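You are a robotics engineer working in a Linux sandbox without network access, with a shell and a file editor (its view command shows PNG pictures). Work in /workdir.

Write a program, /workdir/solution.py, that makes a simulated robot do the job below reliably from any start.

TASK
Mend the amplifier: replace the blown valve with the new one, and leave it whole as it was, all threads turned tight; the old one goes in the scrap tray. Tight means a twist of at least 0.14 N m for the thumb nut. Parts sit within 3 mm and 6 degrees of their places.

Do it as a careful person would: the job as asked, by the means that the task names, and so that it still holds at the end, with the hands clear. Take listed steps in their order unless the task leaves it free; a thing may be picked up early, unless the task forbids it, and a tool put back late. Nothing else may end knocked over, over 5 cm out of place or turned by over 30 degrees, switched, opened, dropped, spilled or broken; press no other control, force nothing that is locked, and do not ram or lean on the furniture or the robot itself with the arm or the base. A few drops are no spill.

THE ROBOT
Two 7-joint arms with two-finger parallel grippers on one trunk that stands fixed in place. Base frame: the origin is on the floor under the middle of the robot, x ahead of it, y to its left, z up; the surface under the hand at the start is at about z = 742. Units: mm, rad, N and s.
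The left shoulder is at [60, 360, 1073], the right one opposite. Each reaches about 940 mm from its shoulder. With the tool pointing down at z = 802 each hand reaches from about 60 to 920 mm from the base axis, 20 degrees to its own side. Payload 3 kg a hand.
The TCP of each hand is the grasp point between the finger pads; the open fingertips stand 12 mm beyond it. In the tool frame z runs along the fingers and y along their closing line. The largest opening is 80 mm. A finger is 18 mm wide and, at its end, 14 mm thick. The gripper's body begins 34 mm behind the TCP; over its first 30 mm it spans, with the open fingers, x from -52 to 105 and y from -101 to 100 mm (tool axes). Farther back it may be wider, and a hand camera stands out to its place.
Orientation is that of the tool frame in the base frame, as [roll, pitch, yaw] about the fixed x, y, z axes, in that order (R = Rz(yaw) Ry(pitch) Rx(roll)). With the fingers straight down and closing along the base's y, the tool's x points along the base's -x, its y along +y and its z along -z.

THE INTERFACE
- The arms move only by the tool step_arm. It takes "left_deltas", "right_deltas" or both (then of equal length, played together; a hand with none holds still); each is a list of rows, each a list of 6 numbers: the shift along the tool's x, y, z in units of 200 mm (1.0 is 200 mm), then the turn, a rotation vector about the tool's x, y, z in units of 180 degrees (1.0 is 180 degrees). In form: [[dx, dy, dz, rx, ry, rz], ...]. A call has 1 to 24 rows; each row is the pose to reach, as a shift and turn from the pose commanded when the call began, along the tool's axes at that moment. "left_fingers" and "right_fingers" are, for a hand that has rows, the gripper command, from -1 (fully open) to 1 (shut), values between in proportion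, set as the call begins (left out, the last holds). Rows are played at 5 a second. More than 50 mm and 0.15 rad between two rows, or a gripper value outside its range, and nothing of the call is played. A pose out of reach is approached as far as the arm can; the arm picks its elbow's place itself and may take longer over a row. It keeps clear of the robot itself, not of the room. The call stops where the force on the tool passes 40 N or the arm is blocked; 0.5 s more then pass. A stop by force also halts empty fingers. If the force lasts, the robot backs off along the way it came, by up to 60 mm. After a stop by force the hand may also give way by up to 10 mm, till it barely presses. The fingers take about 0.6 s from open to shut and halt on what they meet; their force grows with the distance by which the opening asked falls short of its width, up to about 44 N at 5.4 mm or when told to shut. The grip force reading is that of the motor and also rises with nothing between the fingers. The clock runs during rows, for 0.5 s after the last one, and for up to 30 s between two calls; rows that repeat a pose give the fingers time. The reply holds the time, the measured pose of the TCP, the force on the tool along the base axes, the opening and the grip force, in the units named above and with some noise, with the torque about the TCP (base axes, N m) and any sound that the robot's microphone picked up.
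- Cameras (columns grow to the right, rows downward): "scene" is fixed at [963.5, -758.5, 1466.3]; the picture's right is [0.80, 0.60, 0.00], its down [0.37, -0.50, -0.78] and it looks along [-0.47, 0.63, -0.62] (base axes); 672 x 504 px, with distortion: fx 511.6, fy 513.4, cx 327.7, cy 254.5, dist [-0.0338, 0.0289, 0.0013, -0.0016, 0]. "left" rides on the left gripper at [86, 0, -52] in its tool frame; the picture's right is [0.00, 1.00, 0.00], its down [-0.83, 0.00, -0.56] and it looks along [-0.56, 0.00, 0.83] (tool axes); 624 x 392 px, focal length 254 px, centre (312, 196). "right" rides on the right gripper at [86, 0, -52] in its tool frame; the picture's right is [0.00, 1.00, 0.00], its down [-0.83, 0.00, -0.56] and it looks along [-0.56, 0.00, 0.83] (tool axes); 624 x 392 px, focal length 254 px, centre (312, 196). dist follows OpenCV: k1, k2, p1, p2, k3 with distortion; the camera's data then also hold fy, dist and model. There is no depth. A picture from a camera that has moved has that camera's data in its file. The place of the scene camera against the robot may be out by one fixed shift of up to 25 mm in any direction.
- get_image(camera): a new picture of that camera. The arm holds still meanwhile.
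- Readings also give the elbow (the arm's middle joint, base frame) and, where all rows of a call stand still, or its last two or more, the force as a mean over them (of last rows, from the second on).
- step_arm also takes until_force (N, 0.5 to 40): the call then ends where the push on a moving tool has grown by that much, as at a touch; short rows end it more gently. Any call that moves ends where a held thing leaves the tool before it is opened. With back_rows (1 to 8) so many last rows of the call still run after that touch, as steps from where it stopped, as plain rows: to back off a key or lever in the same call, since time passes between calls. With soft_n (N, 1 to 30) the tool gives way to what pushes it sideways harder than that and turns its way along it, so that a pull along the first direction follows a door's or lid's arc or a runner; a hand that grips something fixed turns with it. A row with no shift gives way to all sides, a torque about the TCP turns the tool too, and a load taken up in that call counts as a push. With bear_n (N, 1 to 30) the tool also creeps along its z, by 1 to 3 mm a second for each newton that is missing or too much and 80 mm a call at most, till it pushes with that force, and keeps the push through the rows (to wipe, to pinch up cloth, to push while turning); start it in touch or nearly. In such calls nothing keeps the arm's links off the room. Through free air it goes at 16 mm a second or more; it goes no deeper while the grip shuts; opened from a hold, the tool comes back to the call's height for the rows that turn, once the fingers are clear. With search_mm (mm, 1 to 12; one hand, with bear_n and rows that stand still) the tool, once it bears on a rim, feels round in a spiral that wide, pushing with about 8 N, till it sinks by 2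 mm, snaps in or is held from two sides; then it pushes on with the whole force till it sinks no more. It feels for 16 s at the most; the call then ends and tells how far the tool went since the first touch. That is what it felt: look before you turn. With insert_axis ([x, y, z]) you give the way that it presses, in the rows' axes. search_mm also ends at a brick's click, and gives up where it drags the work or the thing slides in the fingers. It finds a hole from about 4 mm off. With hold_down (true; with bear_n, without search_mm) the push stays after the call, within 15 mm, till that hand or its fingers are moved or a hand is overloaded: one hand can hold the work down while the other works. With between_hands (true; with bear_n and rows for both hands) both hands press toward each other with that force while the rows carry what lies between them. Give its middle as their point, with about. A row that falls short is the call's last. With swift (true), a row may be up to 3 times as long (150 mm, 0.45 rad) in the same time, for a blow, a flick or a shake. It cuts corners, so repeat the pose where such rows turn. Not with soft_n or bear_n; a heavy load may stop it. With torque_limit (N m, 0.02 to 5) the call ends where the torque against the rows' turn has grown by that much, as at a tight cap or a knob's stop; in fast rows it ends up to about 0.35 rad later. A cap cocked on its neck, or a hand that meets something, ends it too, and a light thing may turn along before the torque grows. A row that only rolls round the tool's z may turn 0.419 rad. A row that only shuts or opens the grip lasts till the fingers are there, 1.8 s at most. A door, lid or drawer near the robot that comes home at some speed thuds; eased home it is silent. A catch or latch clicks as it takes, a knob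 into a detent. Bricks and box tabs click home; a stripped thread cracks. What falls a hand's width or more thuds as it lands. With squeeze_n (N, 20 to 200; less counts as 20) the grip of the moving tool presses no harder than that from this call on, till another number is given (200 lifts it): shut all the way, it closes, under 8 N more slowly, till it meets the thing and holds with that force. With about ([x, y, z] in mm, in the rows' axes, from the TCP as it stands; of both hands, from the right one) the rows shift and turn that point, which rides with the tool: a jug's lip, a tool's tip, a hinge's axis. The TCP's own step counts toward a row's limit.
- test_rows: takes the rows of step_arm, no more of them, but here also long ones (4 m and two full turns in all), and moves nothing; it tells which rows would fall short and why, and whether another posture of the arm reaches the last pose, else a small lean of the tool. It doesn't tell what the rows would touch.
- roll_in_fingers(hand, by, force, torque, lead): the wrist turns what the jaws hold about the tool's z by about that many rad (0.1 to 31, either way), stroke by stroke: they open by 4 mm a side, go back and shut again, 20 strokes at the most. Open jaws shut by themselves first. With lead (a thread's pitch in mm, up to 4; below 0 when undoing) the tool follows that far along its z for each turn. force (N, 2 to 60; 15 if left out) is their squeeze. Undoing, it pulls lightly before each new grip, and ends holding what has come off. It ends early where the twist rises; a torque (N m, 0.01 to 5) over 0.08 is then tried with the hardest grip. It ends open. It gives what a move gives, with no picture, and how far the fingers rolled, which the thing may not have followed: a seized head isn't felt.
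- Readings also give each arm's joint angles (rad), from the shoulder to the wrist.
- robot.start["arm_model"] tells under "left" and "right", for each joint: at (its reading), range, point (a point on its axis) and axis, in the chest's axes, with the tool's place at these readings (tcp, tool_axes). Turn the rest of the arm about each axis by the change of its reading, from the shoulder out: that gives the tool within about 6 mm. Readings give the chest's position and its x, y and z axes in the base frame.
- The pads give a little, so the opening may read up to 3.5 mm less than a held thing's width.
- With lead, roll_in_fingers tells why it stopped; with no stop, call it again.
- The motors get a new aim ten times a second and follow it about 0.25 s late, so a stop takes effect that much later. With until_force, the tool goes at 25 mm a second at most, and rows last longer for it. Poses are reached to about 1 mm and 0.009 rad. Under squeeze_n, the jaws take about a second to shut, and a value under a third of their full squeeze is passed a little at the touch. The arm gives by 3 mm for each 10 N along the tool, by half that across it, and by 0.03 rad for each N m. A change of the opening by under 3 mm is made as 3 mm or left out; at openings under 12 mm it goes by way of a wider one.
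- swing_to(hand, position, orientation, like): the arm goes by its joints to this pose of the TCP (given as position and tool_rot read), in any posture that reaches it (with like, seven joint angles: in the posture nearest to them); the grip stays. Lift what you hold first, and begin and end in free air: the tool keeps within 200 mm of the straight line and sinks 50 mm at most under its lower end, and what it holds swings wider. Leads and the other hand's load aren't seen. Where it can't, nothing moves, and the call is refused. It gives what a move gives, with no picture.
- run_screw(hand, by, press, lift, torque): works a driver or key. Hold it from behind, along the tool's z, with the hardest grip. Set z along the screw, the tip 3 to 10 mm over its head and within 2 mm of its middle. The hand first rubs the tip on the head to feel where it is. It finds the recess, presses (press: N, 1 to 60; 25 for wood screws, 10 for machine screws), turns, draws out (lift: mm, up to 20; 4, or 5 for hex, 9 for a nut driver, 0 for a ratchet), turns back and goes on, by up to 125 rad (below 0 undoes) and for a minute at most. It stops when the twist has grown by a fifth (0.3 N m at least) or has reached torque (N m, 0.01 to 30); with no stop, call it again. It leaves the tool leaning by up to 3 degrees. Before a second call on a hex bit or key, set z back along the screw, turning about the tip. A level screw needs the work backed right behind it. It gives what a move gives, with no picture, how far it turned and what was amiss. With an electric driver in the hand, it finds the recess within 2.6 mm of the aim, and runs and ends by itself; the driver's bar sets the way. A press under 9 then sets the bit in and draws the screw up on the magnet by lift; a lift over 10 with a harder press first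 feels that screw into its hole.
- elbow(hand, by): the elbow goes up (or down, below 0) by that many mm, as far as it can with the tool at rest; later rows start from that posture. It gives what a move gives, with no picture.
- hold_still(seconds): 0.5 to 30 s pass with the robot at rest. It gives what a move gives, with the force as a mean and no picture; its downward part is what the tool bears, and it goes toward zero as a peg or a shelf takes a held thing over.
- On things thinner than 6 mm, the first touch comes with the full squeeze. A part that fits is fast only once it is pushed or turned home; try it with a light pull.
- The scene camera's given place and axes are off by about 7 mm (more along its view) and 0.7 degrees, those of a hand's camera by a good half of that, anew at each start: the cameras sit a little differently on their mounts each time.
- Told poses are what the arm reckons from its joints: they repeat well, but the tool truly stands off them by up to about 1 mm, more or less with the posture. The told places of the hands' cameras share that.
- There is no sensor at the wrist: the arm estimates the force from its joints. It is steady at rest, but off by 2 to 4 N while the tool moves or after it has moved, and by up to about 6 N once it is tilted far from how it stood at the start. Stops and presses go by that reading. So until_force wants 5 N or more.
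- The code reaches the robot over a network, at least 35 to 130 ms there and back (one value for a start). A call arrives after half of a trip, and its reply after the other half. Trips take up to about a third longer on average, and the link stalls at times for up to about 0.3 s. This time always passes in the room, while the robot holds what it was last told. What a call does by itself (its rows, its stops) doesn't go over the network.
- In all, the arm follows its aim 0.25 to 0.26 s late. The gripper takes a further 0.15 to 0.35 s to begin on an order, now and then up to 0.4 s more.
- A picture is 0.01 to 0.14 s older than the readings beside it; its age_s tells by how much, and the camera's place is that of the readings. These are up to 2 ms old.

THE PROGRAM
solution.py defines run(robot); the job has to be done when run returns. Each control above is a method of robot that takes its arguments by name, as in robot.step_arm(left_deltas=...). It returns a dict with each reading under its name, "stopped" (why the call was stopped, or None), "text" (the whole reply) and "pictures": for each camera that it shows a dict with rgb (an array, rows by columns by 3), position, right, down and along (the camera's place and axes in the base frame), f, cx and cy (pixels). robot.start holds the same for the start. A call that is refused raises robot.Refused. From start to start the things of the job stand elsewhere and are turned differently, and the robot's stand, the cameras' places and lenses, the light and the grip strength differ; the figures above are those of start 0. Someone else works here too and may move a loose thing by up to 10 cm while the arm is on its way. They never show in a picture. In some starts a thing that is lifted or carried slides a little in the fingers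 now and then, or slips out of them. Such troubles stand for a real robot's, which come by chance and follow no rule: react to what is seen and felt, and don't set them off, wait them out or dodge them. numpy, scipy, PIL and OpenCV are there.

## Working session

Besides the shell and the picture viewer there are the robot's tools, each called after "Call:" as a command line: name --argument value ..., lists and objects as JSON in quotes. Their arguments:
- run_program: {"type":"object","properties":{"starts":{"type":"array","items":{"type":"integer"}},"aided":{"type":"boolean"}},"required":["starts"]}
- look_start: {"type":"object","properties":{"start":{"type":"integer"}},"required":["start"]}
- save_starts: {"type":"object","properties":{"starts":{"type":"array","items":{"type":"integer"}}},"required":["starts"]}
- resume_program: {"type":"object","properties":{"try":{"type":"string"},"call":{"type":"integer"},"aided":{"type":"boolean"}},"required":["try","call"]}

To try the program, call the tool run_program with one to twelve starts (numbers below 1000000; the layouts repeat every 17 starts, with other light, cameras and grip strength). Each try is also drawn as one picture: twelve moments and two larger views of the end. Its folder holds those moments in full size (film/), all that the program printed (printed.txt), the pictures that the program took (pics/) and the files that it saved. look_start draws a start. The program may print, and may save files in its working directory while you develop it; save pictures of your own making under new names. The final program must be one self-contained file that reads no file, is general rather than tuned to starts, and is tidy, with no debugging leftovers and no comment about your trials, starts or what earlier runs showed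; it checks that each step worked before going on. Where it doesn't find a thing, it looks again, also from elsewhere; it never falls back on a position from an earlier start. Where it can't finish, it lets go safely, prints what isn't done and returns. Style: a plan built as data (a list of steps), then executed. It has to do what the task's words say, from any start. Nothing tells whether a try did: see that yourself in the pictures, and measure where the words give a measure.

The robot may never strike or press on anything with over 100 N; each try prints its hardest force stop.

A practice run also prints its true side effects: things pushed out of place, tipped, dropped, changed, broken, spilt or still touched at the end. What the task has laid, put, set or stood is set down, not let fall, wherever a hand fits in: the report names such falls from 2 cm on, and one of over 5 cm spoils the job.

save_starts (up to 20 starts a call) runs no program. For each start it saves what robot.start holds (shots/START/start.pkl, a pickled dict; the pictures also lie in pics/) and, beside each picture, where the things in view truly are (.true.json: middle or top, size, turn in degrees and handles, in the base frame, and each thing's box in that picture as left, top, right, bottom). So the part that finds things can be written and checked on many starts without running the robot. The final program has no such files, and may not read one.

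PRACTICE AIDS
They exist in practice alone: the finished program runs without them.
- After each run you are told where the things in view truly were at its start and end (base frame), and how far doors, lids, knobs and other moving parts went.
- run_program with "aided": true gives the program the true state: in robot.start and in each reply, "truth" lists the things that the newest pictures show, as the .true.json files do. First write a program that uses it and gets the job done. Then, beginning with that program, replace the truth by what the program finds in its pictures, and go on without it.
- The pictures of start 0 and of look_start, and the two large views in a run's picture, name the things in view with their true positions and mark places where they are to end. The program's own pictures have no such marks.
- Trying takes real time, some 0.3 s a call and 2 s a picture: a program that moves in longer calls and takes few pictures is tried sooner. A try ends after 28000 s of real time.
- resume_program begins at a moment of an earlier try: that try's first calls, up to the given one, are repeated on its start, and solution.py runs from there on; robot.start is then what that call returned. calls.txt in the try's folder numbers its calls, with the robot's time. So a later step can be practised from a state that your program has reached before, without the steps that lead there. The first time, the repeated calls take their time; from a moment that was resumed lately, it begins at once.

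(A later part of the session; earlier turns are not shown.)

```bash
cd /workdir; ls; cat dev/lib1.py; cat dev/e11.py
```

```text
dev
pics
runs
shots
solution.py
start0
summ.py
summ2.py
v
import math, pickle, time, re
import numpy as np
import cv2
from scipy.spatial.transform import Rotation as Rot

X,Y,Z=np.eye(3)
def rpy(a): return Rot.from_euler('xyz', a).as_matrix()
def rv(v): return Rot.from_rotvec(v).as_matrix()
def rvec(R): return Rot.from_matrix(R).as_rotvec()
def down(yaw,lean=0.0): return rv(Z*yaw) @ rv(-Y*lean) @ np.diag([-1.,1,-1])
def unit(v):
    v=np.asarray(v,float); return v/np.linalg.norm(v)
def wrap(a): return (a+math.pi)%(2*math.pi)-math.pi
CAMP=np.array([86.,0,-52]); CAMR=np.array([[0,1,0],[-0.8274,0,-0.5616],[-0.5616,0,0.8274]]).T
np.set_printoptions(precision=2,suppress=True,linewidth=200)

class Rig:
    def __init__(s,robot):
        s.r=robot; s.last=robot.start; s.n=0
        s.left=Arm(s,'left'); s.right=Arm(s,'right')
    def call(s,name,**k):
        o=getattr(s.r,name)(**k)
        if 'left_position' in o:
            s.last=o
        for l in o['text'].split('\n'):
            if any(w in l for w in ('sound','heard','microphone','click','thud','crack')): print('   SOUND',l)
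        return o
    def pic(s,c,tag=''):
        o=s.call('get_image',camera=c)
        pickle.dump(o,open(f'p{s.n:03d}_{c}_{tag}.pkl','wb')); s.n+=1
        return o['pictures'][c]
    def T(s,name): return [(t['centre'],t['yaw'],t['tilt']) for t in truth(s.last,name) if 'centre' in t]
class Arm:
    def __init__(s,rig,h):
        s.rig=rig; s.h=h; s.side=1 if h=='left' else -1; s.sh=np.array([60,360*s.side,1073.]); s.sync()
    def get(s,k): return s.rig.last[s.h+'_'+k]
    def pose(s): return np.array(s.get('position'),float), rpy(s.get('tool_rot'))
    def sync(s): s.p,s.R=s.pose()
    def say(s,tag=''):
        o=s.rig.last; p,R=s.pose()
        print(tag,'t',o['clock'],s.h[0],p,'d',p-s.p,'dr',np.degrees(rvec(R@s.R.T)).round(1),'F',s.get('force'),'T',s.get('wrist_torque'),'w',s.get('grip_width'),s.get('finger_force'),(o['stopped'] or '')[:110])
    def play(s,poses,width=None,**k):
        for i in range(0,len(poses),24):
            part=poses[i:i+24]
            rows=[[float(x) for x in np.r_[s.R.T@(p-s.p)/200,rvec(s.R.T@R)/math.pi]] for p,R in part]
            a={s.h+'_deltas':rows}
            if width is not None: a[s.h+'_fingers']=float(np.clip(1-width/40,-1,1))
            o=s.rig.call('step_arm',**a,**k)
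            if o['stopped']:
                m=re.search(r'stopped in row (\d+)',o['stopped'])
                if m and "row's line" in o['stopped']:
                    j=min(int(m.group(1)),len(part))-1; p1,R1=part[j]; d=p1-s.p
                    t=float(np.clip((s.pose()[0]-s.p)@d/max(d@d,1e-9),0,1))
                    s.p,s.R=s.p+d*t,s.R@rv(rvec(s.R.T@R1)*t)
                else: s.sync()
                return o
            s.p,s.R=part[-1]
        return o
    def azim(s,p): return math.atan2(p[1]-s.sh[1],p[0]-s.sh[0])
    def move(s,p,R=None,step=40,astep=0.14,hold=0,**k):
        p=np.asarray(p,float); R=s.R if R is None else R
        ax=np.cross(s.R[:,2],R[:,2]); sw=ax/max(np.linalg.norm(ax),1e-9)*math.atan2(np.linalg.norm(ax),s.R[:,2]@R[:,2])
        tw=rvec((rv(sw)@s.R).T@R)[2]
        q=s.get('joint angles')[6]+s.side*(-tw-(s.azim(p)-s.azim(s.p)))
        if abs(tw)>1.0:
            k2=round((q+0.785)/(2*math.pi)); tw+=s.side*k2*2*math.pi
        n=max(1,math.ceil(np.linalg.norm(p-s.p)/step),math.ceil(math.hypot(np.linalg.norm(sw),tw)/astep))
        poses=[(s.p+(p-s.p)*t,rv(sw*t)@s.R@rv(Z*tw*t)) for t in np.arange(1,n+1)/n]
        return s.play(poses+[poses[-1]]*hold,**k)
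    def grip(s,width,**k): return s.play([(s.p,s.R)],width=width,**k)
    def swing(s,p,R,like=None):
        a=dict(hand=s.h,position=[float(x) for x in p],orientation=[float(x) for x in Rot.from_matrix(R).as_euler('xyz')])
        if like is not None: a['like']=[float(x) for x in like]
        o=s.rig.call('swing_to',**a); s.p,s.R=np.array(p,float),R
        if o['stopped']: s.sync()
        return o
    def pic(s,tag=''): return s.rig.pic(s.h,tag)
def truth(o,name):
    return [x for x in o['truth'] if x['name']==name]
def wrist(sh,p,R):
    c=p-207*R[:,2]; d=sh-c; a=d@R[:,2]; r=np.linalg.norm(d-a*R[:,2]); return math.hypot(a,r-88)
def run(robot):
    g=Rig(robot); L=g.left; R=g.right
    pickle.dump(robot.start,open('start.pkl','wb'))
    c=np.array(truth(robot.start,'valve cage')[0]['centre']); yaw=math.radians(truth(robot.start,'valve cage')[0]['yaw'])+math.pi/2
    nuts=[np.array(t['centre']) for t in truth(robot.start,'thumb nut')]
    v=np.array(truth(robot.start,'new valve')[0]['centre'])
    R.move([400,-400,1100],down(0)); R.pic('board')
    L.move([640,130,1090],down(0)); L.pic('amp')
    L.move([450,100,1090],down(0)); L.pic('floor')
    R.move([400,-600,1100],down(0)); R.pic('board')
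    A=min((L,R),key=lambda a:max(np.linalg.norm((n-a.sh)[:2]) for n in nuts))
    if A is R: L.move([400,400,1100]); R.move([600,-300,1100])
    for d in (0,-0.7,0.7):
        Rt=down(yaw+d); p=c*[1,1,0]+Z*940+Rt[:,0]*35
        if d==0: A.move(p*[1,1,0]+Z*1030,Rt)
        A.move(p,Rt); A.pic('close')
    A.move(A.p*[1,1,0]+Z*1060); A.move([450,A.side*350,1100],down(0))
    if A is R: pass
    R.move(v*[1,1,0]+Z*1000); 
    for d in (-0.8,0.8):
        Rt=down(d); R.move(v*[1,1,0]+Z*850+Rt[:,0]*0,Rt); R.pic('valve')
    t=[x for x in truth(g.last,'scrap tray')]
    R.move(R.p+Z*100)
```

```bash
cd /workdir; ls runs; ls runs/013_start0; cat dev/show.py dev/mont.py; cat shots/0/pics/*scene.true.json | head -150; nproc; python3 -c "import cv2,scipy,numpy;print(cv2.__version__,scipy.__version__,numpy.__version__)"
```

```text
002_start0
004_start6
005_start6
006_start16
007_start16
008_start6
009_start6
010_start6
011_start6
012_start6
013_start0
013_start1
013_start2
013_start3
013_start4
013_start5
013_start6
013_start7
013_start8
calls.txt
film
film.png
p000_right_board.pkl
p001_left_amp.pkl
p002_left_floor.pkl
p003_right_board.pkl
p004_left_close.pkl
p005_left_close.pkl
p006_left_close.pkl
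p007_right_valve.pkl
p008_right_valve.pkl
pics
printed.txt
solution.py
start.pkl
import sys,pickle,glob,numpy as np
from PIL import Image, ImageDraw
def load(f):
    o=pickle.load(open(f,'rb')); return list(o['pictures'].values())[0],o
if __name__=='__main__':
    run,cols,scale,gam=sys.argv[1],int(sys.argv[2]),float(sys.argv[3]),float(sys.argv[4]); rest=sys.argv[5:]; crop=None
    if ',' in rest[0]: crop=tuple(int(x) for x in rest[0].split(',')); rest=rest[1:]
    ims=[]
    for k in rest:
        f=glob.glob(f'runs/{run}*/p{int(k):03d}*.pkl')[0]; im=Image.fromarray(load(f)[0]['rgb']).point(lambda v:255*(v/255)**gam)
        if crop: im=im.crop(crop)
        im=im.resize((int(im.width*scale),int(im.height*scale)),Image.BICUBIC); ImageDraw.Draw(im).text((2,2),f.split('/')[-1],fill=(255,255,0)); ims.append(im)
    w=max(i.width for i in ims);h=max(i.height for i in ims)
    W=Image.new('RGB',(w*cols,h*((len(ims)+cols-1)//cols)))
    for k,i in enumerate(ims): W.paste(i,(w*(k%cols),h*(k//cols)))
    W.save('v/a.png')
import sys,glob
from PIL import Image
def mont(files,out,cols=2,scale=1.0,crop=None):
    ims=[Image.open(f).convert('RGB') for f in files]
    if crop: ims=[i.crop(crop) for i in ims]
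    ims=[i.resize((int(i.width*scale),int(i.height*scale)),Image.BICUBIC) for i in ims]
    w=max(i.width for i in ims);h=max(i.height for i in ims)
    W=Image.new('RGB',(w*cols,h*((len(ims)+cols-1)//cols)))
    for k,i in enumerate(ims): W.paste(i,(w*(k%cols),h*(k//cols)))
    W.save(out)
if __name__=='__main__':
    out,cols,scale=sys.argv[1],int(sys.argv[2]),float(sys.argv[3])
    rest=sys.argv[4:]; crop=None
    if ',' in rest[0]: crop=tuple(int(x) for x in rest[0].split(',')); rest=rest[1:]
    mont(rest,out,cols,scale,crop)
{"time_s": 0.0, "things": [{"name": "valve amplifier", "centre": [765.0, 165.0, 817.0], "size": [280.0, 154.0, 154.0], "yaw": -59.0, "tilt": 0, "foot_top_z": [740.0, 893.0], "box": [462, 195, 556, 317]}, {"name": "valve cage", "centre": [798.0, 124.0, 856.0], "size": [146.0, 48.0, 96.0], "yaw": -59.0, "tilt": 0, "foot_top_z": [808.0, 904.0], "box": [501, 210, 537, 270]}, {"name": "new valve", "centre": [465.0, -335.0, 765.0], "size": [32.0, 32.0, 89.0], "yaw": -154.0, "tilt": 92, "foot_top_z": [744.0, 786.0], "box": [226, 318, 250, 359]}, {"name": "thumb nut", "centre": [766.0, 177.0, 893.0], "size": [22.0, 21.0, 13.0], "yaw": -59.0, "tilt": 0, "foot_top_z": [887.0, 900.0], "box": [511, 205, 523, 215]}, {"name": "thumb nut", "centre": [830.0, 71.0, 893.0], "size": [22.0, 21.0, 13.0], "yaw": -59.0, "tilt": 0, "foot_top_z": [887.0, 900.0], "box": [523, 241, 537, 253]}, {"name": "blown valve", "centre": [798.0, 124.0, 842.0], "size": [32.0, 32.0, 89.0], "yaw": -59.0, "tilt": 0, "foot_top_z": [797.0, 886.0], "box": [506, 238, 523, 265]}, {"name": "scrap tray", "top": [523.0, -465.0, 754.0], "size": [114.0, 79.0], "yaw": 107.0}, {"name": "finger guard", "centre": [566.0, 229.0, 755.0], "size": [125.0, 46.0, 3.0], "yaw": -90.0, "tilt": 0, "foot_top_z":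 [754.0, 757.0], "box": [413, 209, 450, 235]}, {"name": "plywood job board", "centre": [469.0, -378.0, 754.0], "size": [460.0, 210.0, 24.0], "yaw": -94.0, "tilt": 0, "foot_top_z": [742.0, 766.0], "box": [73, 272, 350, 495]}, {"name": "guard rest", "centre": [567.0, 230.0, 747.0], "size": [90.0, 50.0, 14.0], "yaw": -90.0, "tilt": 0, "foot_top_z": [740.0, 754.0], "box": [424, 212, 449, 238]}, {"name": "polish bottle", "centre": [370.0, -80.0, 792.0], "size": [36.0, 36.0, 104.0], "yaw": -90.0, "tilt": 0, "foot_top_z": [740.0, 844.0], "box": [279, 218, 297, 263]}, {"name": "tailpiece", "centre": [457.0, 155.0, 747.0], "size": [18.0, 101.0, 15.0], "yaw": -90.0, "tilt": 0, "foot_top_z": [740.0, 755.0], "box": [360, 213, 396, 232]}, {"name": "scrap tray", "centre": [523.0, -465.0, 762.0], "size": [120.0, 85.0, 24.0], "yaw": 107.0, "tilt": 0, "foot_top_z": [750.0, 774.0], "box": [165, 366, 247, 446]}, {"name": "pickup ring", "centre": [447.0, 221.0, 744.0], "size": [46.0, 89.0, 8.0], "yaw": -90.0, "tilt": 0, "foot_top_z": [740.0, 748.0], "box": [369, 199, 408, 220]}, {"name": "pickup ring", "centre": [447.0, 297.0, 744.0], "size": [46.0, 89.0, 8.0], "yaw": -90.0, "tilt": 0, "foot_top_z": [740.0, 748.0], "box": [384, 187, 422, 207]}, {"name": "leaflet", "centre": [799.0, -380.0, 873.0], "size": [420.0, 193.0, 265.0], "yaw": -90.0, "tilt": 0, "foot_top_z": [740.0, 1005.0], "box": [258, 275, 508, 518]}]}2
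4.12.0 1.16.1 2.3.5
```

Call:
run_program --starts '[9,10,11,12,13,14,15,16]' --aided true

```text
start 9: the program ran to its end; ended at 33 s after 25 calls; force stops 0; side effects: none; picture: runs/014_start9/film.png
truly, at the start (base frame, mm): valve amplifier middle [777.0, -51.0, 817.0], turned -79.0 degrees; valve cage middle [794.0, -101.0, 856.0], turned -79.0 degrees; new valve middle [473.0, -523.0, 765.0], turned 81.0 degrees; thumb nut middle [782.0, -40.0, 893.0], turned -79.0 degrees; thumb nut middle [805.0, -162.0, 893.0], turned -79.0 degrees; blown valve middle [794.0, -101.0, 842.0], turned -79.0 degrees; scrap tray top [460.0, -653.0, 754.0], turned -162.0 degrees; polish bottle middle [420.0, -230.0, 792.0], turned -90.0 degrees; fret oil bottle middle [351.0, -230.0, 783.0], turned -90.0 degrees; finger guard middle [616.0, 79.0, 755.0], turned -90.0 degrees; guard rest middle [617.0, 80.0, 747.0], turned -90.0 degrees; pick tin middle [428.0, -155.0, 770.0], turned -90.0 degrees; plywood job board middle [559.0, -535.0, 754.0], turned -84.0 degrees; pickup ring middle [497.0, 147.0, 744.0], turned -90.0 degrees; orange duster middle [570.0, -168.0, 762.0], its own corners [[619.0, -136.0, 741.0], [645.0, -208.0, 743.0], [525.0, -138.0, 771.0], [505.0, -95.0, 741.0]], 20% lying open; pickup ring middle [497.0, 71.0, 744.0], turned -90.0 degrees
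truly, at the end (base frame, mm): valve amplifier middle [777.0, -51.0, 817.0], turned -79.0 degrees; valve cage middle [794.0, -101.0, 856.0], turned -79.0 degrees; new valve middle [473.0, -523.0, 765.0], turned 81.0 degrees; thumb nut middle [782.0, -40.0, 893.0], turned -79.0 degrees; thumb nut middle [805.0, -162.0, 893.0], turned -79.0 degrees; blown valve middle [794.0, -101.0, 842.0], turned -79.0 degrees; scrap tray top [460.0, -653.0, 754.0], turned -162.0 degrees; plywood job board middle [559.0, -535.0, 754.0], turned -84.0 degrees; scrap tray middle [460.0, -653.0, 761.0], turned -162.0 degrees; polish bottle middle [420.0, -230.0, 792.0], turned -90.0 degrees; fret oil bottle middle [351.0, -230.0, 783.0], turned -90.0 degrees; leaflet middle [849.0, -530.0, 873.0], turned -90.0 degrees; pick tin middle [428.0, -155.0, 770.0], turned -90.0 degrees; orange duster middle [570.0, -168.0, 762.0], its own corners [[619.0, -136.0, 741.0], [645.0, -208.0, 743.0], [525.0, -138.0, 771.0], [505.0, -95.0, 741.0]], 20% lying open; wax jar middle [351.0, -155.0, 765.0], turned -90.0 degrees; maple caddy middle [485.0, -908.0, 753.0], turned -90.0 degrees

start 10: the program ran to its end; ended at 27 s after 23 calls; force stops 0; side effects: none; picture: runs/014_start10/film.png
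truly, at the start (base frame, mm): valve amplifier middle [740.0, 276.0, 817.0], turned -67.0 degrees; valve cage middle [766.0, 231.0, 856.0], turned -67.0 degrees; new valve middle [398.0, -292.0, 765.0], turned 57.0 degrees; thumb nut middle [742.0, 288.0, 893.0], turned -67.0 degrees; thumb nut middle [790.0, 174.0, 893.0], turned -67.0 degrees; blown valve middle [766.0, 231.0, 842.0], turned -67.0 degrees; scrap tray top [359.0, -142.0, 754.0], turned -136.0 degrees; scrap tray middle [359.0, -142.0, 762.0], turned -136.0 degrees; polish bottle middle [370.0, 120.0, 792.0], turned -90.0 degrees; pick tin middle [378.0, 195.0, 770.0], turned -90.0 degrees; plywood job board middle [428.0, -168.0, 754.0], turned -87.0 degrees; tailpiece middle [457.0, 355.0, 747.0], turned -90.0 degrees; fret oil bottle middle [301.0, 120.0, 783.0], turned -90.0 degrees; orange duster middle [520.0, 182.0, 762.0], its own corners [[569.0, 214.0, 741.0], [595.0, 142.0, 743.0], [475.0, 212.0, 771.0], [455.0, 255.0, 741.0]], 20% lying open; wax jar middle [301.0, 195.0, 765.0], turned -90.0 degrees; bridge middle [335.0, 360.0, 746.0], turned -90.0 degrees
truly, at the end (base frame, mm): valve amplifier middle [740.0, 276.0, 817.0], turned -67.0 degrees; valve cage middle [766.0, 231.0, 856.0], turned -67.0 degrees; new valve middle [398.0, -292.0, 765.0], turned 57.0 degrees; thumb nut middle [742.0, 288.0, 893.0], turned -67.0 degrees; thumb nut middle [790.0, 174.0, 893.0], turned -67.0 degrees; blown valve middle [766.0, 231.0, 842.0], turned -67.0 degrees; scrap tray top [359.0, -142.0, 754.0], turned -136.0 degrees; plywood job board middle [428.0, -168.0, 754.0], turned -87.0 degrees; scrap tray middle [359.0, -142.0, 762.0], turned -136.0 degrees; maple caddy middle [435.0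, -558.0, 753.0], turned -90.0 degrees; tailpiece middle [457.0, 355.0, 747.0], turned -90.0 degrees; pickup ring middle [447.0, 421.0, 744.0], turned -90.0 degrees; finger guard middle [566.0, 428.0, 755.0], turned -90.0 degrees; pick tin middle [378.0, 195.0, 770.0], turned -90.0 degrees; covered pickup middle [335.0, 421.0, 753.0], turned -90.0 degrees; bridge middle [335.0, 360.0, 746.0], turned -90.0 degrees

start 11: the program ran to its end; ended at 34 s after 25 calls; force stops 0; side effects: none; picture: runs/014_start11/film.png
truly, at the start (base frame, mm): valve amplifier middle [718.0, -27.0, 817.0], turned -104.0 degrees; valve cage middle [713.0, -79.0, 856.0], turned -104.0 degrees; new valve middle [474.0, -418.0, 765.0], turned 144.0 degrees; thumb nut middle [727.0, -19.0, 893.0], turned -104.0 degrees; thumb nut middle [698.0, -140.0, 893.0], turned -104.0 degrees; blown valve middle [713.0, -79.0, 842.0], turned -104.0 degrees; scrap tray top [378.0, -432.0, 754.0], turned -105.0 degrees; scrap tray middle [378.0, -432.0, 762.0], turned -105.0 degrees; polish bottle middle [370.0, -180.0, 792.0], turned -90.0 degrees; fret oil bottle middle [301.0, -180.0, 783.0], turned -90.0 degrees; plywood job board middle [422.0, -476.0, 754.0], turned -95.0 degrees; pick tin middle [378.0, -105.0, 770.0], turned -90.0 degrees; wax jar middle [301.0, -105.0, 765.0], turned -90.0 degrees; orange duster middle [520.0, -118.0, 762.0], its own corners [[569.0, -86.0, 741.0], [595.0, -158.0, 743.0], [475.0, -88.0, 771.0], [455.0, -45.0, 741.0]], 20% lying open
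truly, at the end (base frame, mm): valve amplifier middle [718.0, -27.0, 817.0], turned -104.0 degrees; valve cage middle [713.0, -79.0, 856.0], turned -104.0 degrees; new valve middle [474.0, -418.0, 765.0], turned 144.0 degrees; thumb nut middle [727.0, -19.0, 893.0], turned -104.0 degrees; thumb nut middle [698.0, -140.0, 893.0], turned -104.0 degrees; blown valve middle [713.0, -79.0, 842.0], turned -104.0 degrees; scrap tray top [378.0, -432.0, 754.0], turned -105.0 degrees; scrap tray middle [378.0, -432.0, 762.0], turned -105.0 degrees; plywood job board middle [422.0, -476.0, 754.0], turned -95.0 degrees; polish bottle middle [370.0, -180.0, 792.0], turned -90.0 degrees; fret oil bottle middle [301.0, -180.0, 783.0], turned -90.0 degrees; leaflet middle [799.0, -480.0, 873.0], turned -90.0 degrees; orange duster middle [520.0, -118.0, 762.0], its own corners [[569.0, -86.0, 741.0], [595.0, -158.0, 743.0], [475.0, -88.0, 771.0], [455.0, -45.0, 741.0]], 20% lying open; pick tin middle [378.0, -105.0, 770.0], turned -90.0 degrees; wax jar middle [301.0, -105.0, 765.0], turned -90.0 degrees; pickup ring middle [447.0, 197.0, 744.0], turned -90.0 degrees

start 12: the program ran to its end; ended at 33 s after 25 calls; force stops 0; side effects: none; picture: runs/014_start12/film.png
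truly, at the start (base frame, mm): valve amplifier middle [716.0, -4.0, 817.0], turned -87.0 degrees; valve cage middle [725.0, -55.0, 856.0], turned -87.0 degrees; new valve middle [362.0, -706.0, 765.0], turned -126.0 degrees; thumb nut middle [722.0, 7.0, 893.0], turned -87.0 degrees; thumb nut middle [728.0, -117.0, 893.0], turned -87.0 degrees; blown valve middle [725.0, -55.0, 842.0], turned -87.0 degrees; scrap tray top [571.0, -536.0, 753.0], turned 14.0 degrees; plywood job board middle [451.0, -489.0, 754.0], turned -88.0 degrees; scrap tray middle [572.0, -536.0, 761.0], turned 14.0 degrees; finger guard middle [566.0, 128.0, 755.0], turned -90.0 degrees; leaflet middle [799.0, -480.0, 873.0], turned -90.0 degrees; guard rest middle [567.0, 130.0, 747.0], turned -90.0 degrees
truly, at the end (base frame, mm): valve amplifier middle [716.0, -4.0, 817.0], turned -87.0 degrees; valve cage middle [725.0, -55.0, 856.0], turned -87.0 degrees; new valve middle [362.0, -706.0, 765.0], turned -126.0 degrees; thumb nut middle [722.0, 7.0, 893.0], turned -87.0 degrees; thumb nut middle [728.0, -117.0, 893.0], turned -87.0 degrees; blown valve middle [725.0, -55.0, 842.0], turned -87.0 degrees; scrap tray top [571.0, -536.0, 753.0], turned 14.0 degrees; maple caddy middle [435.0, -858.0, 753.0], turned -90.0 degrees; plywood job board middle [451.0, -489.0, 754.0], turned -88.0 degrees; scrap tray middle [572.0, -536.0, 761.0], turned 14.0 degrees; pickup ring middle [447.0, 197.0, 744.0], turned -90.0 degrees

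start 13: the program ran to its end; ended at 32 s after 25 calls; force stops 0; side effects: none; picture: runs/014_start13/film.png
truly, at the start (base frame, mm): valve amplifier middle [770.0, -71.0, 817.0], turned -130.0 degrees; valve cage middle [742.0, -115.0, 856.0], turned -130.0 degrees; new valve middle [558.0, -619.0, 765.0], turned 179.0 degrees; thumb nut middle [782.0, -68.0, 893.0], turned -130.0 degrees; thumb nut middle [702.0, -163.0, 893.0], turned -130.0 degrees; blown valve middle [742.0, -115.0, 842.0], turned -130.0 degrees; scrap tray top [407.0, -638.0, 754.0], turned -33.0 degrees; polish bottle middle [370.0, -280.0, 792.0], turned -90.0 degrees; fret oil bottle middle [301.0, -280.0, 783.0], turned -90.0 degrees; pick tin middle [378.0, -205.0, 770.0], turned -90.0 degrees; wax jar middle [301.0, -205.0, 765.0], turned -90.0 degrees; orange duster middle [520.0, -218.0, 762.0], its own corners [[569.0, -186.0, 741.0], [595.0, -258.0, 743.0], [475.0, -188.0, 771.0], [455.0, -145.0, 741.0]], 20% lying open; plywood job board middle [497.0, -583.0, 754.0], turned -86.0 degrees
truly, at the end (base frame, mm): valve amplifier middle [770.0, -71.0, 817.0], turned -130.0 degrees; valve cage middle [742.0, -115.0, 856.0], turned -130.0 degrees; new valve middle [558.0, -619.0, 765.0], turned 179.0 degrees; thumb nut middle [782.0, -68.0, 893.0], turned -130.0 degrees; thumb nut middle [702.0, -163.0, 893.0], turned -130.0 degrees; blown valve middle [742.0, -115.0, 842.0], turned -130.0 degrees; scrap tray top [407.0, -638.0, 754.0], turned -33.0 degrees; plywood job board middle [497.0, -583.0, 754.0], turned -86.0 degrees; scrap tray middle [407.0, -638.0, 762.0], turned -33.0 degrees; leaflet middle [799.0, -580.0, 873.0], turned -90.0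 degrees; maple caddy middle [435.0, -958.0, 753.0], turned -90.0 degrees; polish bottle middle [370.0, -280.0, 792.0], turned -90.0 degrees; orange duster middle [520.0, -218.0, 762.0], its own corners [[569.0, -186.0, 741.0], [595.0, -258.0, 743.0], [475.0, -188.0, 771.0], [455.0, -145.0, 741.0]], 20% lying open

start 14: the program ran to its end; ended at 34 s after 25 calls; force stops 0; side effects: none; picture: runs/014_start14/film.png
truly, at the start (base frame, mm): valve amplifier middle [747.0, -21.0, 817.0], turned -94.0 degrees; valve cage middle [750.0, -73.0, 856.0], turned -94.0 degrees; new valve middle [371.0, -578.0, 765.0], turned -114.0 degrees; thumb nut middle [755.0, -11.0, 893.0], turned -94.0 degrees; thumb nut middle [746.0, -135.0, 893.0], turned -94.0 degrees; blown valve middle [750.0, -73.0, 842.0], turned -94.0 degrees; scrap tray top [542.0, -398.0, 754.0], turned 39.0 degrees; polish bottle middle [420.0, -230.0, 792.0], turned -90.0 degrees; fret oil bottle middle [351.0, -230.0, 783.0], turned -90.0 degrees; pick tin middle [428.0, -155.0, 770.0], turned -90.0 degrees; finger guard middle [616.0, 78.0, 755.0], turned -90.0 degrees; wax jar middle [351.0, -155.0, 765.0], turned -90.0 degrees; guard rest middle [617.0, 80.0, 747.0], turned -90.0 degrees; pickup ring middle [497.0, 71.0, 744.0], turned -90.0 degrees; orange duster middle [570.0, -168.0, 762.0], its own corners [[619.0, -136.0, 741.0], [645.0, -208.0, 743.0], [525.0, -138.0, 771.0], [505.0, -95.0, 741.0]], 20% lying open; pickup ring middle [497.0, 147.0, 744.0], turned -90.0 degrees
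truly, at the end (base frame, mm): valve amplifier middle [747.0, -21.0, 817.0], turned -94.0 degrees; valve cage middle [750.0, -73.0, 856.0], turned -94.0 degrees; new valve middle [371.0, -578.0, 765.0], turned -114.0 degrees; thumb nut middle [755.0, -11.0, 893.0], turned -94.0 degrees; thumb nut middle [746.0, -135.0, 893.0], turned -94.0 degrees; blown valve middle [750.0, -73.0, 842.0], turned -94.0 degrees; scrap tray top [542.0, -398.0, 754.0], turned 39.0 degrees; plywood job board middle [451.0, -526.0, 754.0], turned -90.0 degrees; scrap tray middle [542.0, -398.0, 762.0], turned 39.0 degrees; polish bottle middle [420.0, -230.0, 792.0], turned -90.0 degrees; fret oil bottle middle [351.0, -230.0, 783.0], turned -90.0 degrees; maple caddy middle [485.0, -908.0, 753.0], turned -90.0 degrees; pickup ring middle [497.0, 147.0, 744.0], turned -90.0 degrees

start 15: the program ran to its end; ended at 29 s after 23 calls; force stops 0; side effects: none; picture: runs/014_start15/film.png
truly, at the start (base frame, mm): valve amplifier middle [722.0, 250.0, 817.0], turned -87.0 degrees; valve cage middle [732.0, 199.0, 856.0], turned -87.0 degrees; new valve middle [457.0, -120.0, 765.0], turned -53.0 degrees; thumb nut middle [728.0, 261.0, 893.0], turned -87.0 degrees; thumb nut middle [736.0, 137.0, 893.0], turned -87.0 degrees; blown valve middle [732.0, 199.0, 842.0], turned -87.0 degrees; scrap tray top [513.0, -221.0, 754.0], turned -175.0 degrees; leaflet middle [799.0, -180.0, 873.0], turned -90.0 degrees; tailpiece middle [457.0, 355.0, 747.0], turned -90.0 degrees; pick tin middle [378.0, 195.0, 770.0], turned -90.0 degrees; bridge middle [335.0, 360.0, 746.0], turned -90.0 degrees; covered pickup middle [335.0, 421.0, 753.0], turned -90.0 degrees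; pickup ring middle [447.0, 421.0, 744.0], turned -90.0 degrees; scrap tray middle [513.0, -221.0, 762.0], turned -175.0 degrees; wax jar middle [301.0, 195.0, 765.0], turned -90.0 degrees; polish bottle middle [370.0, 120.0, 792.0], turned -90.0 degrees
truly, at the end (base frame, mm): valve amplifier middle [722.0, 250.0, 817.0], turned -87.0 degrees; valve cage middle [732.0, 199.0, 856.0], turned -87.0 degrees; new valve middle [457.0, -120.0, 765.0], turned -53.0 degrees; thumb nut middle [728.0, 261.0, 893.0], turned -87.0 degrees; thumb nut middle [736.0, 137.0, 893.0], turned -87.0 degrees; blown valve middle [732.0, 199.0, 842.0], turned -87.0 degrees; scrap tray top [513.0, -221.0, 754.0], turned -175.0 degrees; plywood job board middle [489.0, -181.0, 754.0], turned -86.0 degrees; scrap tray middle [513.0, -221.0, 762.0], turned -175.0 degrees; polish bottle middle [370.0, 120.0, 792.0], turned -90.0 degrees; fret oil bottle middle [301.0, 120.0, 783.0], turned -90.0 degrees; tailpiece middle [457.0, 355.0, 747.0], turned -90.0 degrees; leaflet middle [799.0, -180.0, 873.0], turned -90.0 degrees; orange duster middle [520.0, 182.0, 762.0], its own corners [[569.0, 214.0, 741.0], [595.0, 142.0, 743.0], [475.0, 212.0, 771.0], [455.0, 255.0, 741.0]], 20% lying open; pickup ring middle [447.0, 421.0, 744.0], turned -90.0 degrees; pick tin middle [378.0, 195.0, 770.0], turned -90.0 degrees

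start 16: the program ran to its end; ended at 33 s after 23 calls; force stops 0; side effects: none; picture: runs/014_start16/film.png
truly, at the start (base frame, mm): valve amplifier middle [815.0, 308.0, 817.0], turned -44.0 degrees; valve cage middle [858.0, 277.0, 856.0], turned -44.0 degrees; new valve middle [438.0, -82.0, 765.0], turned -119.0 degrees; thumb nut middle [813.0, 320.0, 893.0], turned -44.0 degrees; thumb nut middle [902.0, 235.0, 893.0], turned -44.0 degrees; blown valve middle [858.0, 277.0, 842.0], turned -44.0 degrees; scrap tray top [412.0, -253.0, 754.0], turned 83.0 degrees; leaflet middle [849.0, -230.0, 873.0], turned -90.0 degrees; pickup ring middle [497.0, 447.0, 744.0], turned -90.0 degrees; finger guard middle [616.0, 379.0, 755.0], turned -90.0 degrees; pickup ring middle [497.0, 371.0, 744.0], turned -90.0 degrees; guard rest middle [617.0, 380.0, 747.0], turned -90.0 degrees; plywood job board middle [486.0, -235.0, 754.0], turned -84.0 degrees
truly, at the end (base frame, mm): valve amplifier middle [815.0, 308.0, 817.0], turned -44.0 degrees; valve cage middle [858.0, 277.0, 856.0], turned -44.0 degrees; new valve middle [438.0, -82.0, 765.0], turned -119.0 degrees; thumb nut middle [813.0, 320.0, 893.0], turned -44.0 degrees; thumb nut middle [902.0, 235.0, 893.0], turned -44.0 degrees; blown valve middle [858.0, 277.0, 842.0], turned -44.0 degrees; scrap tray top [412.0, -253.0, 754.0], turned 83.0 degrees; polish bottle middle [420.0, 70.0, 792.0], turned -90.0 degrees; fret oil bottle middle [351.0, 70.0, 783.0], turned -90.0 degrees; covered pickup middle [385.0, 371.0, 753.0], turned -90.0 degrees; pickup ring middle [497.0, 371.0, 744.0], turned -90.0 degrees; tailpiece middle [507.0, 305.0, 747.0], turned -90.0 degrees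; bridge middle [385.0, 310.0, 746.0], turned -90.0 degrees; scrap tray middle [412.0, -253.0, 762.0], turned 83.0 degrees; plywood job board middle [486.0, -235.0, 754.0], turned -84.0 degrees; pickup ring middle [497.0, 447.0, 744.0], turned -90.0 degrees
```

```bash
cd /workdir; python3 dev/show.py 013_start0 3 1 1 0 1 2 3 4 5 6 7 8
```

```text
(no output)
```

View /workdir/v/a.png

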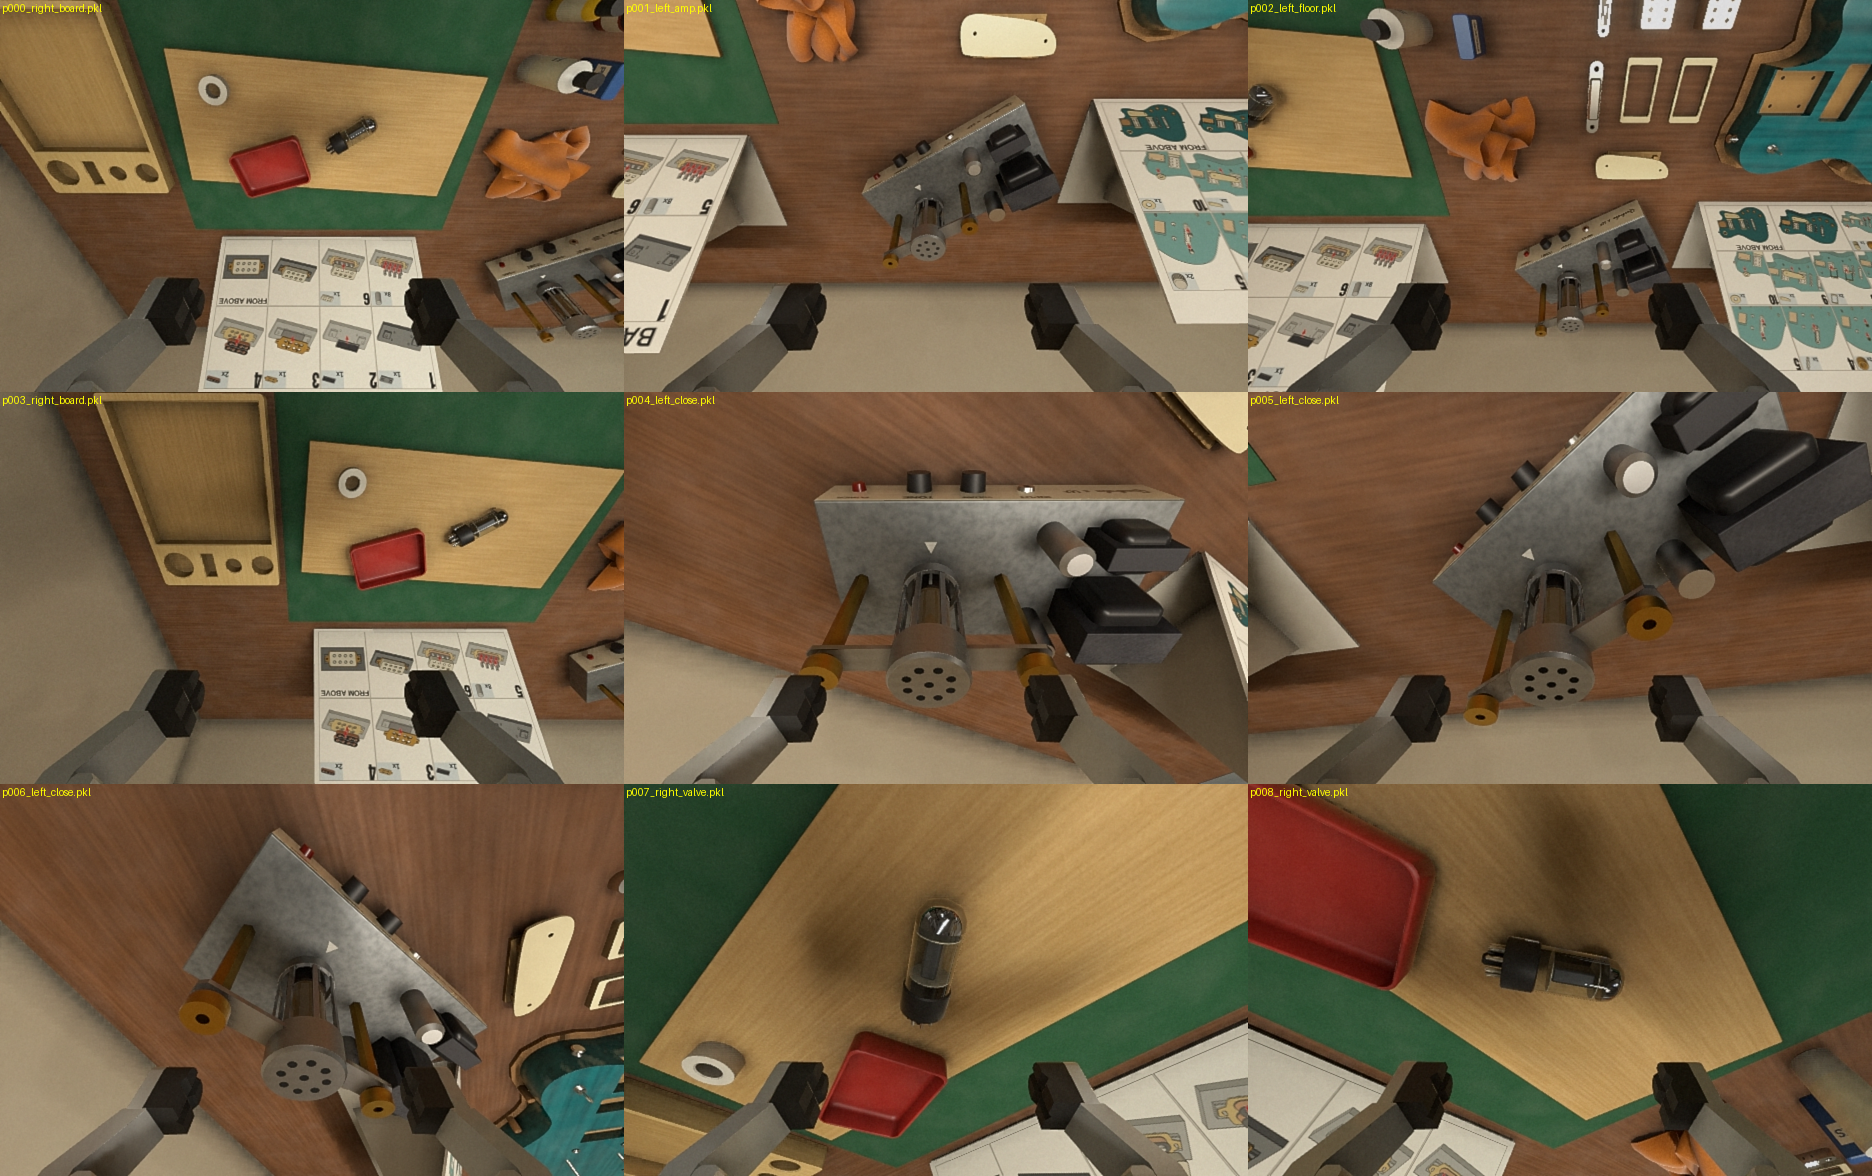

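```bash
cd /workdir; cat > dev/ds.py <<'E'
import glob,pickle,numpy as np
from PIL import Image, ImageDraw
def run_of(s): return glob.glob(f'/workdir/runs/01[34]_start{s}')[0]
def load(s,k):
    o=pickle.load(open(glob.glob(f'{run_of(s)}/p{k:03d}*.pkl')[0],'rb')); return list(o['pictures'].values())[0],o
def start(s): return pickle.load(open(f'{run_of(s)}/start.pkl','rb'))
def T(o,n): return [t for t in o['truth'] if t['name']==n and 'centre' in t]
def sheet(ims,cols,out='/workdir/v/a.png',scale=1,names=None):
    ims=[Image.fromarray(np.ascontiguousarray(i).astype(np.uint8)).convert('RGB') for i in ims]
    ims=[i.resize((int(i.width*scale),int(i.height*scale)),Image.BICUBIC) for i in ims]
    w=max(i.width for i in ims);h=max(i.height for i in ims)
    W=Image.new('RGB',(w*cols,h*((len(ims)+cols-1)//cols)))
    for k,i in enumerate(ims):
        ImageDraw.Draw(i).text((2,2),str(names[k] if names else k),fill=(255,255,0)); W.paste(i,(w*(k%cols),h*(k//cols)))
    W.save(out)
E
cd dev; python3 -c "
from ds import *
sheet([load(s,1)[0]['rgb'] for s in range(1,17)],4,scale=.75,names=list(range(1,17)))
p,o=load(0,1); print({k:v for k,v in p.items() if k!='rgb'}); print([k for k in o])
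"
```

```text
{'position': array([ 552.7,  128.2, 1143. ]), 'right': array([1.e-03, 1.e+00, 5.e-04]), 'down': array([ 0.8277, -0.0011,  0.5613]), 'along': array([ 5.613e-01, -2.000e-04, -8.277e-01]), 'f': 253.5, 'cx': 312.0, 'cy': 196.0, 'age_s': 0.021}
['stopped', 'text', 'taken', 'truth', 'pictures']
```

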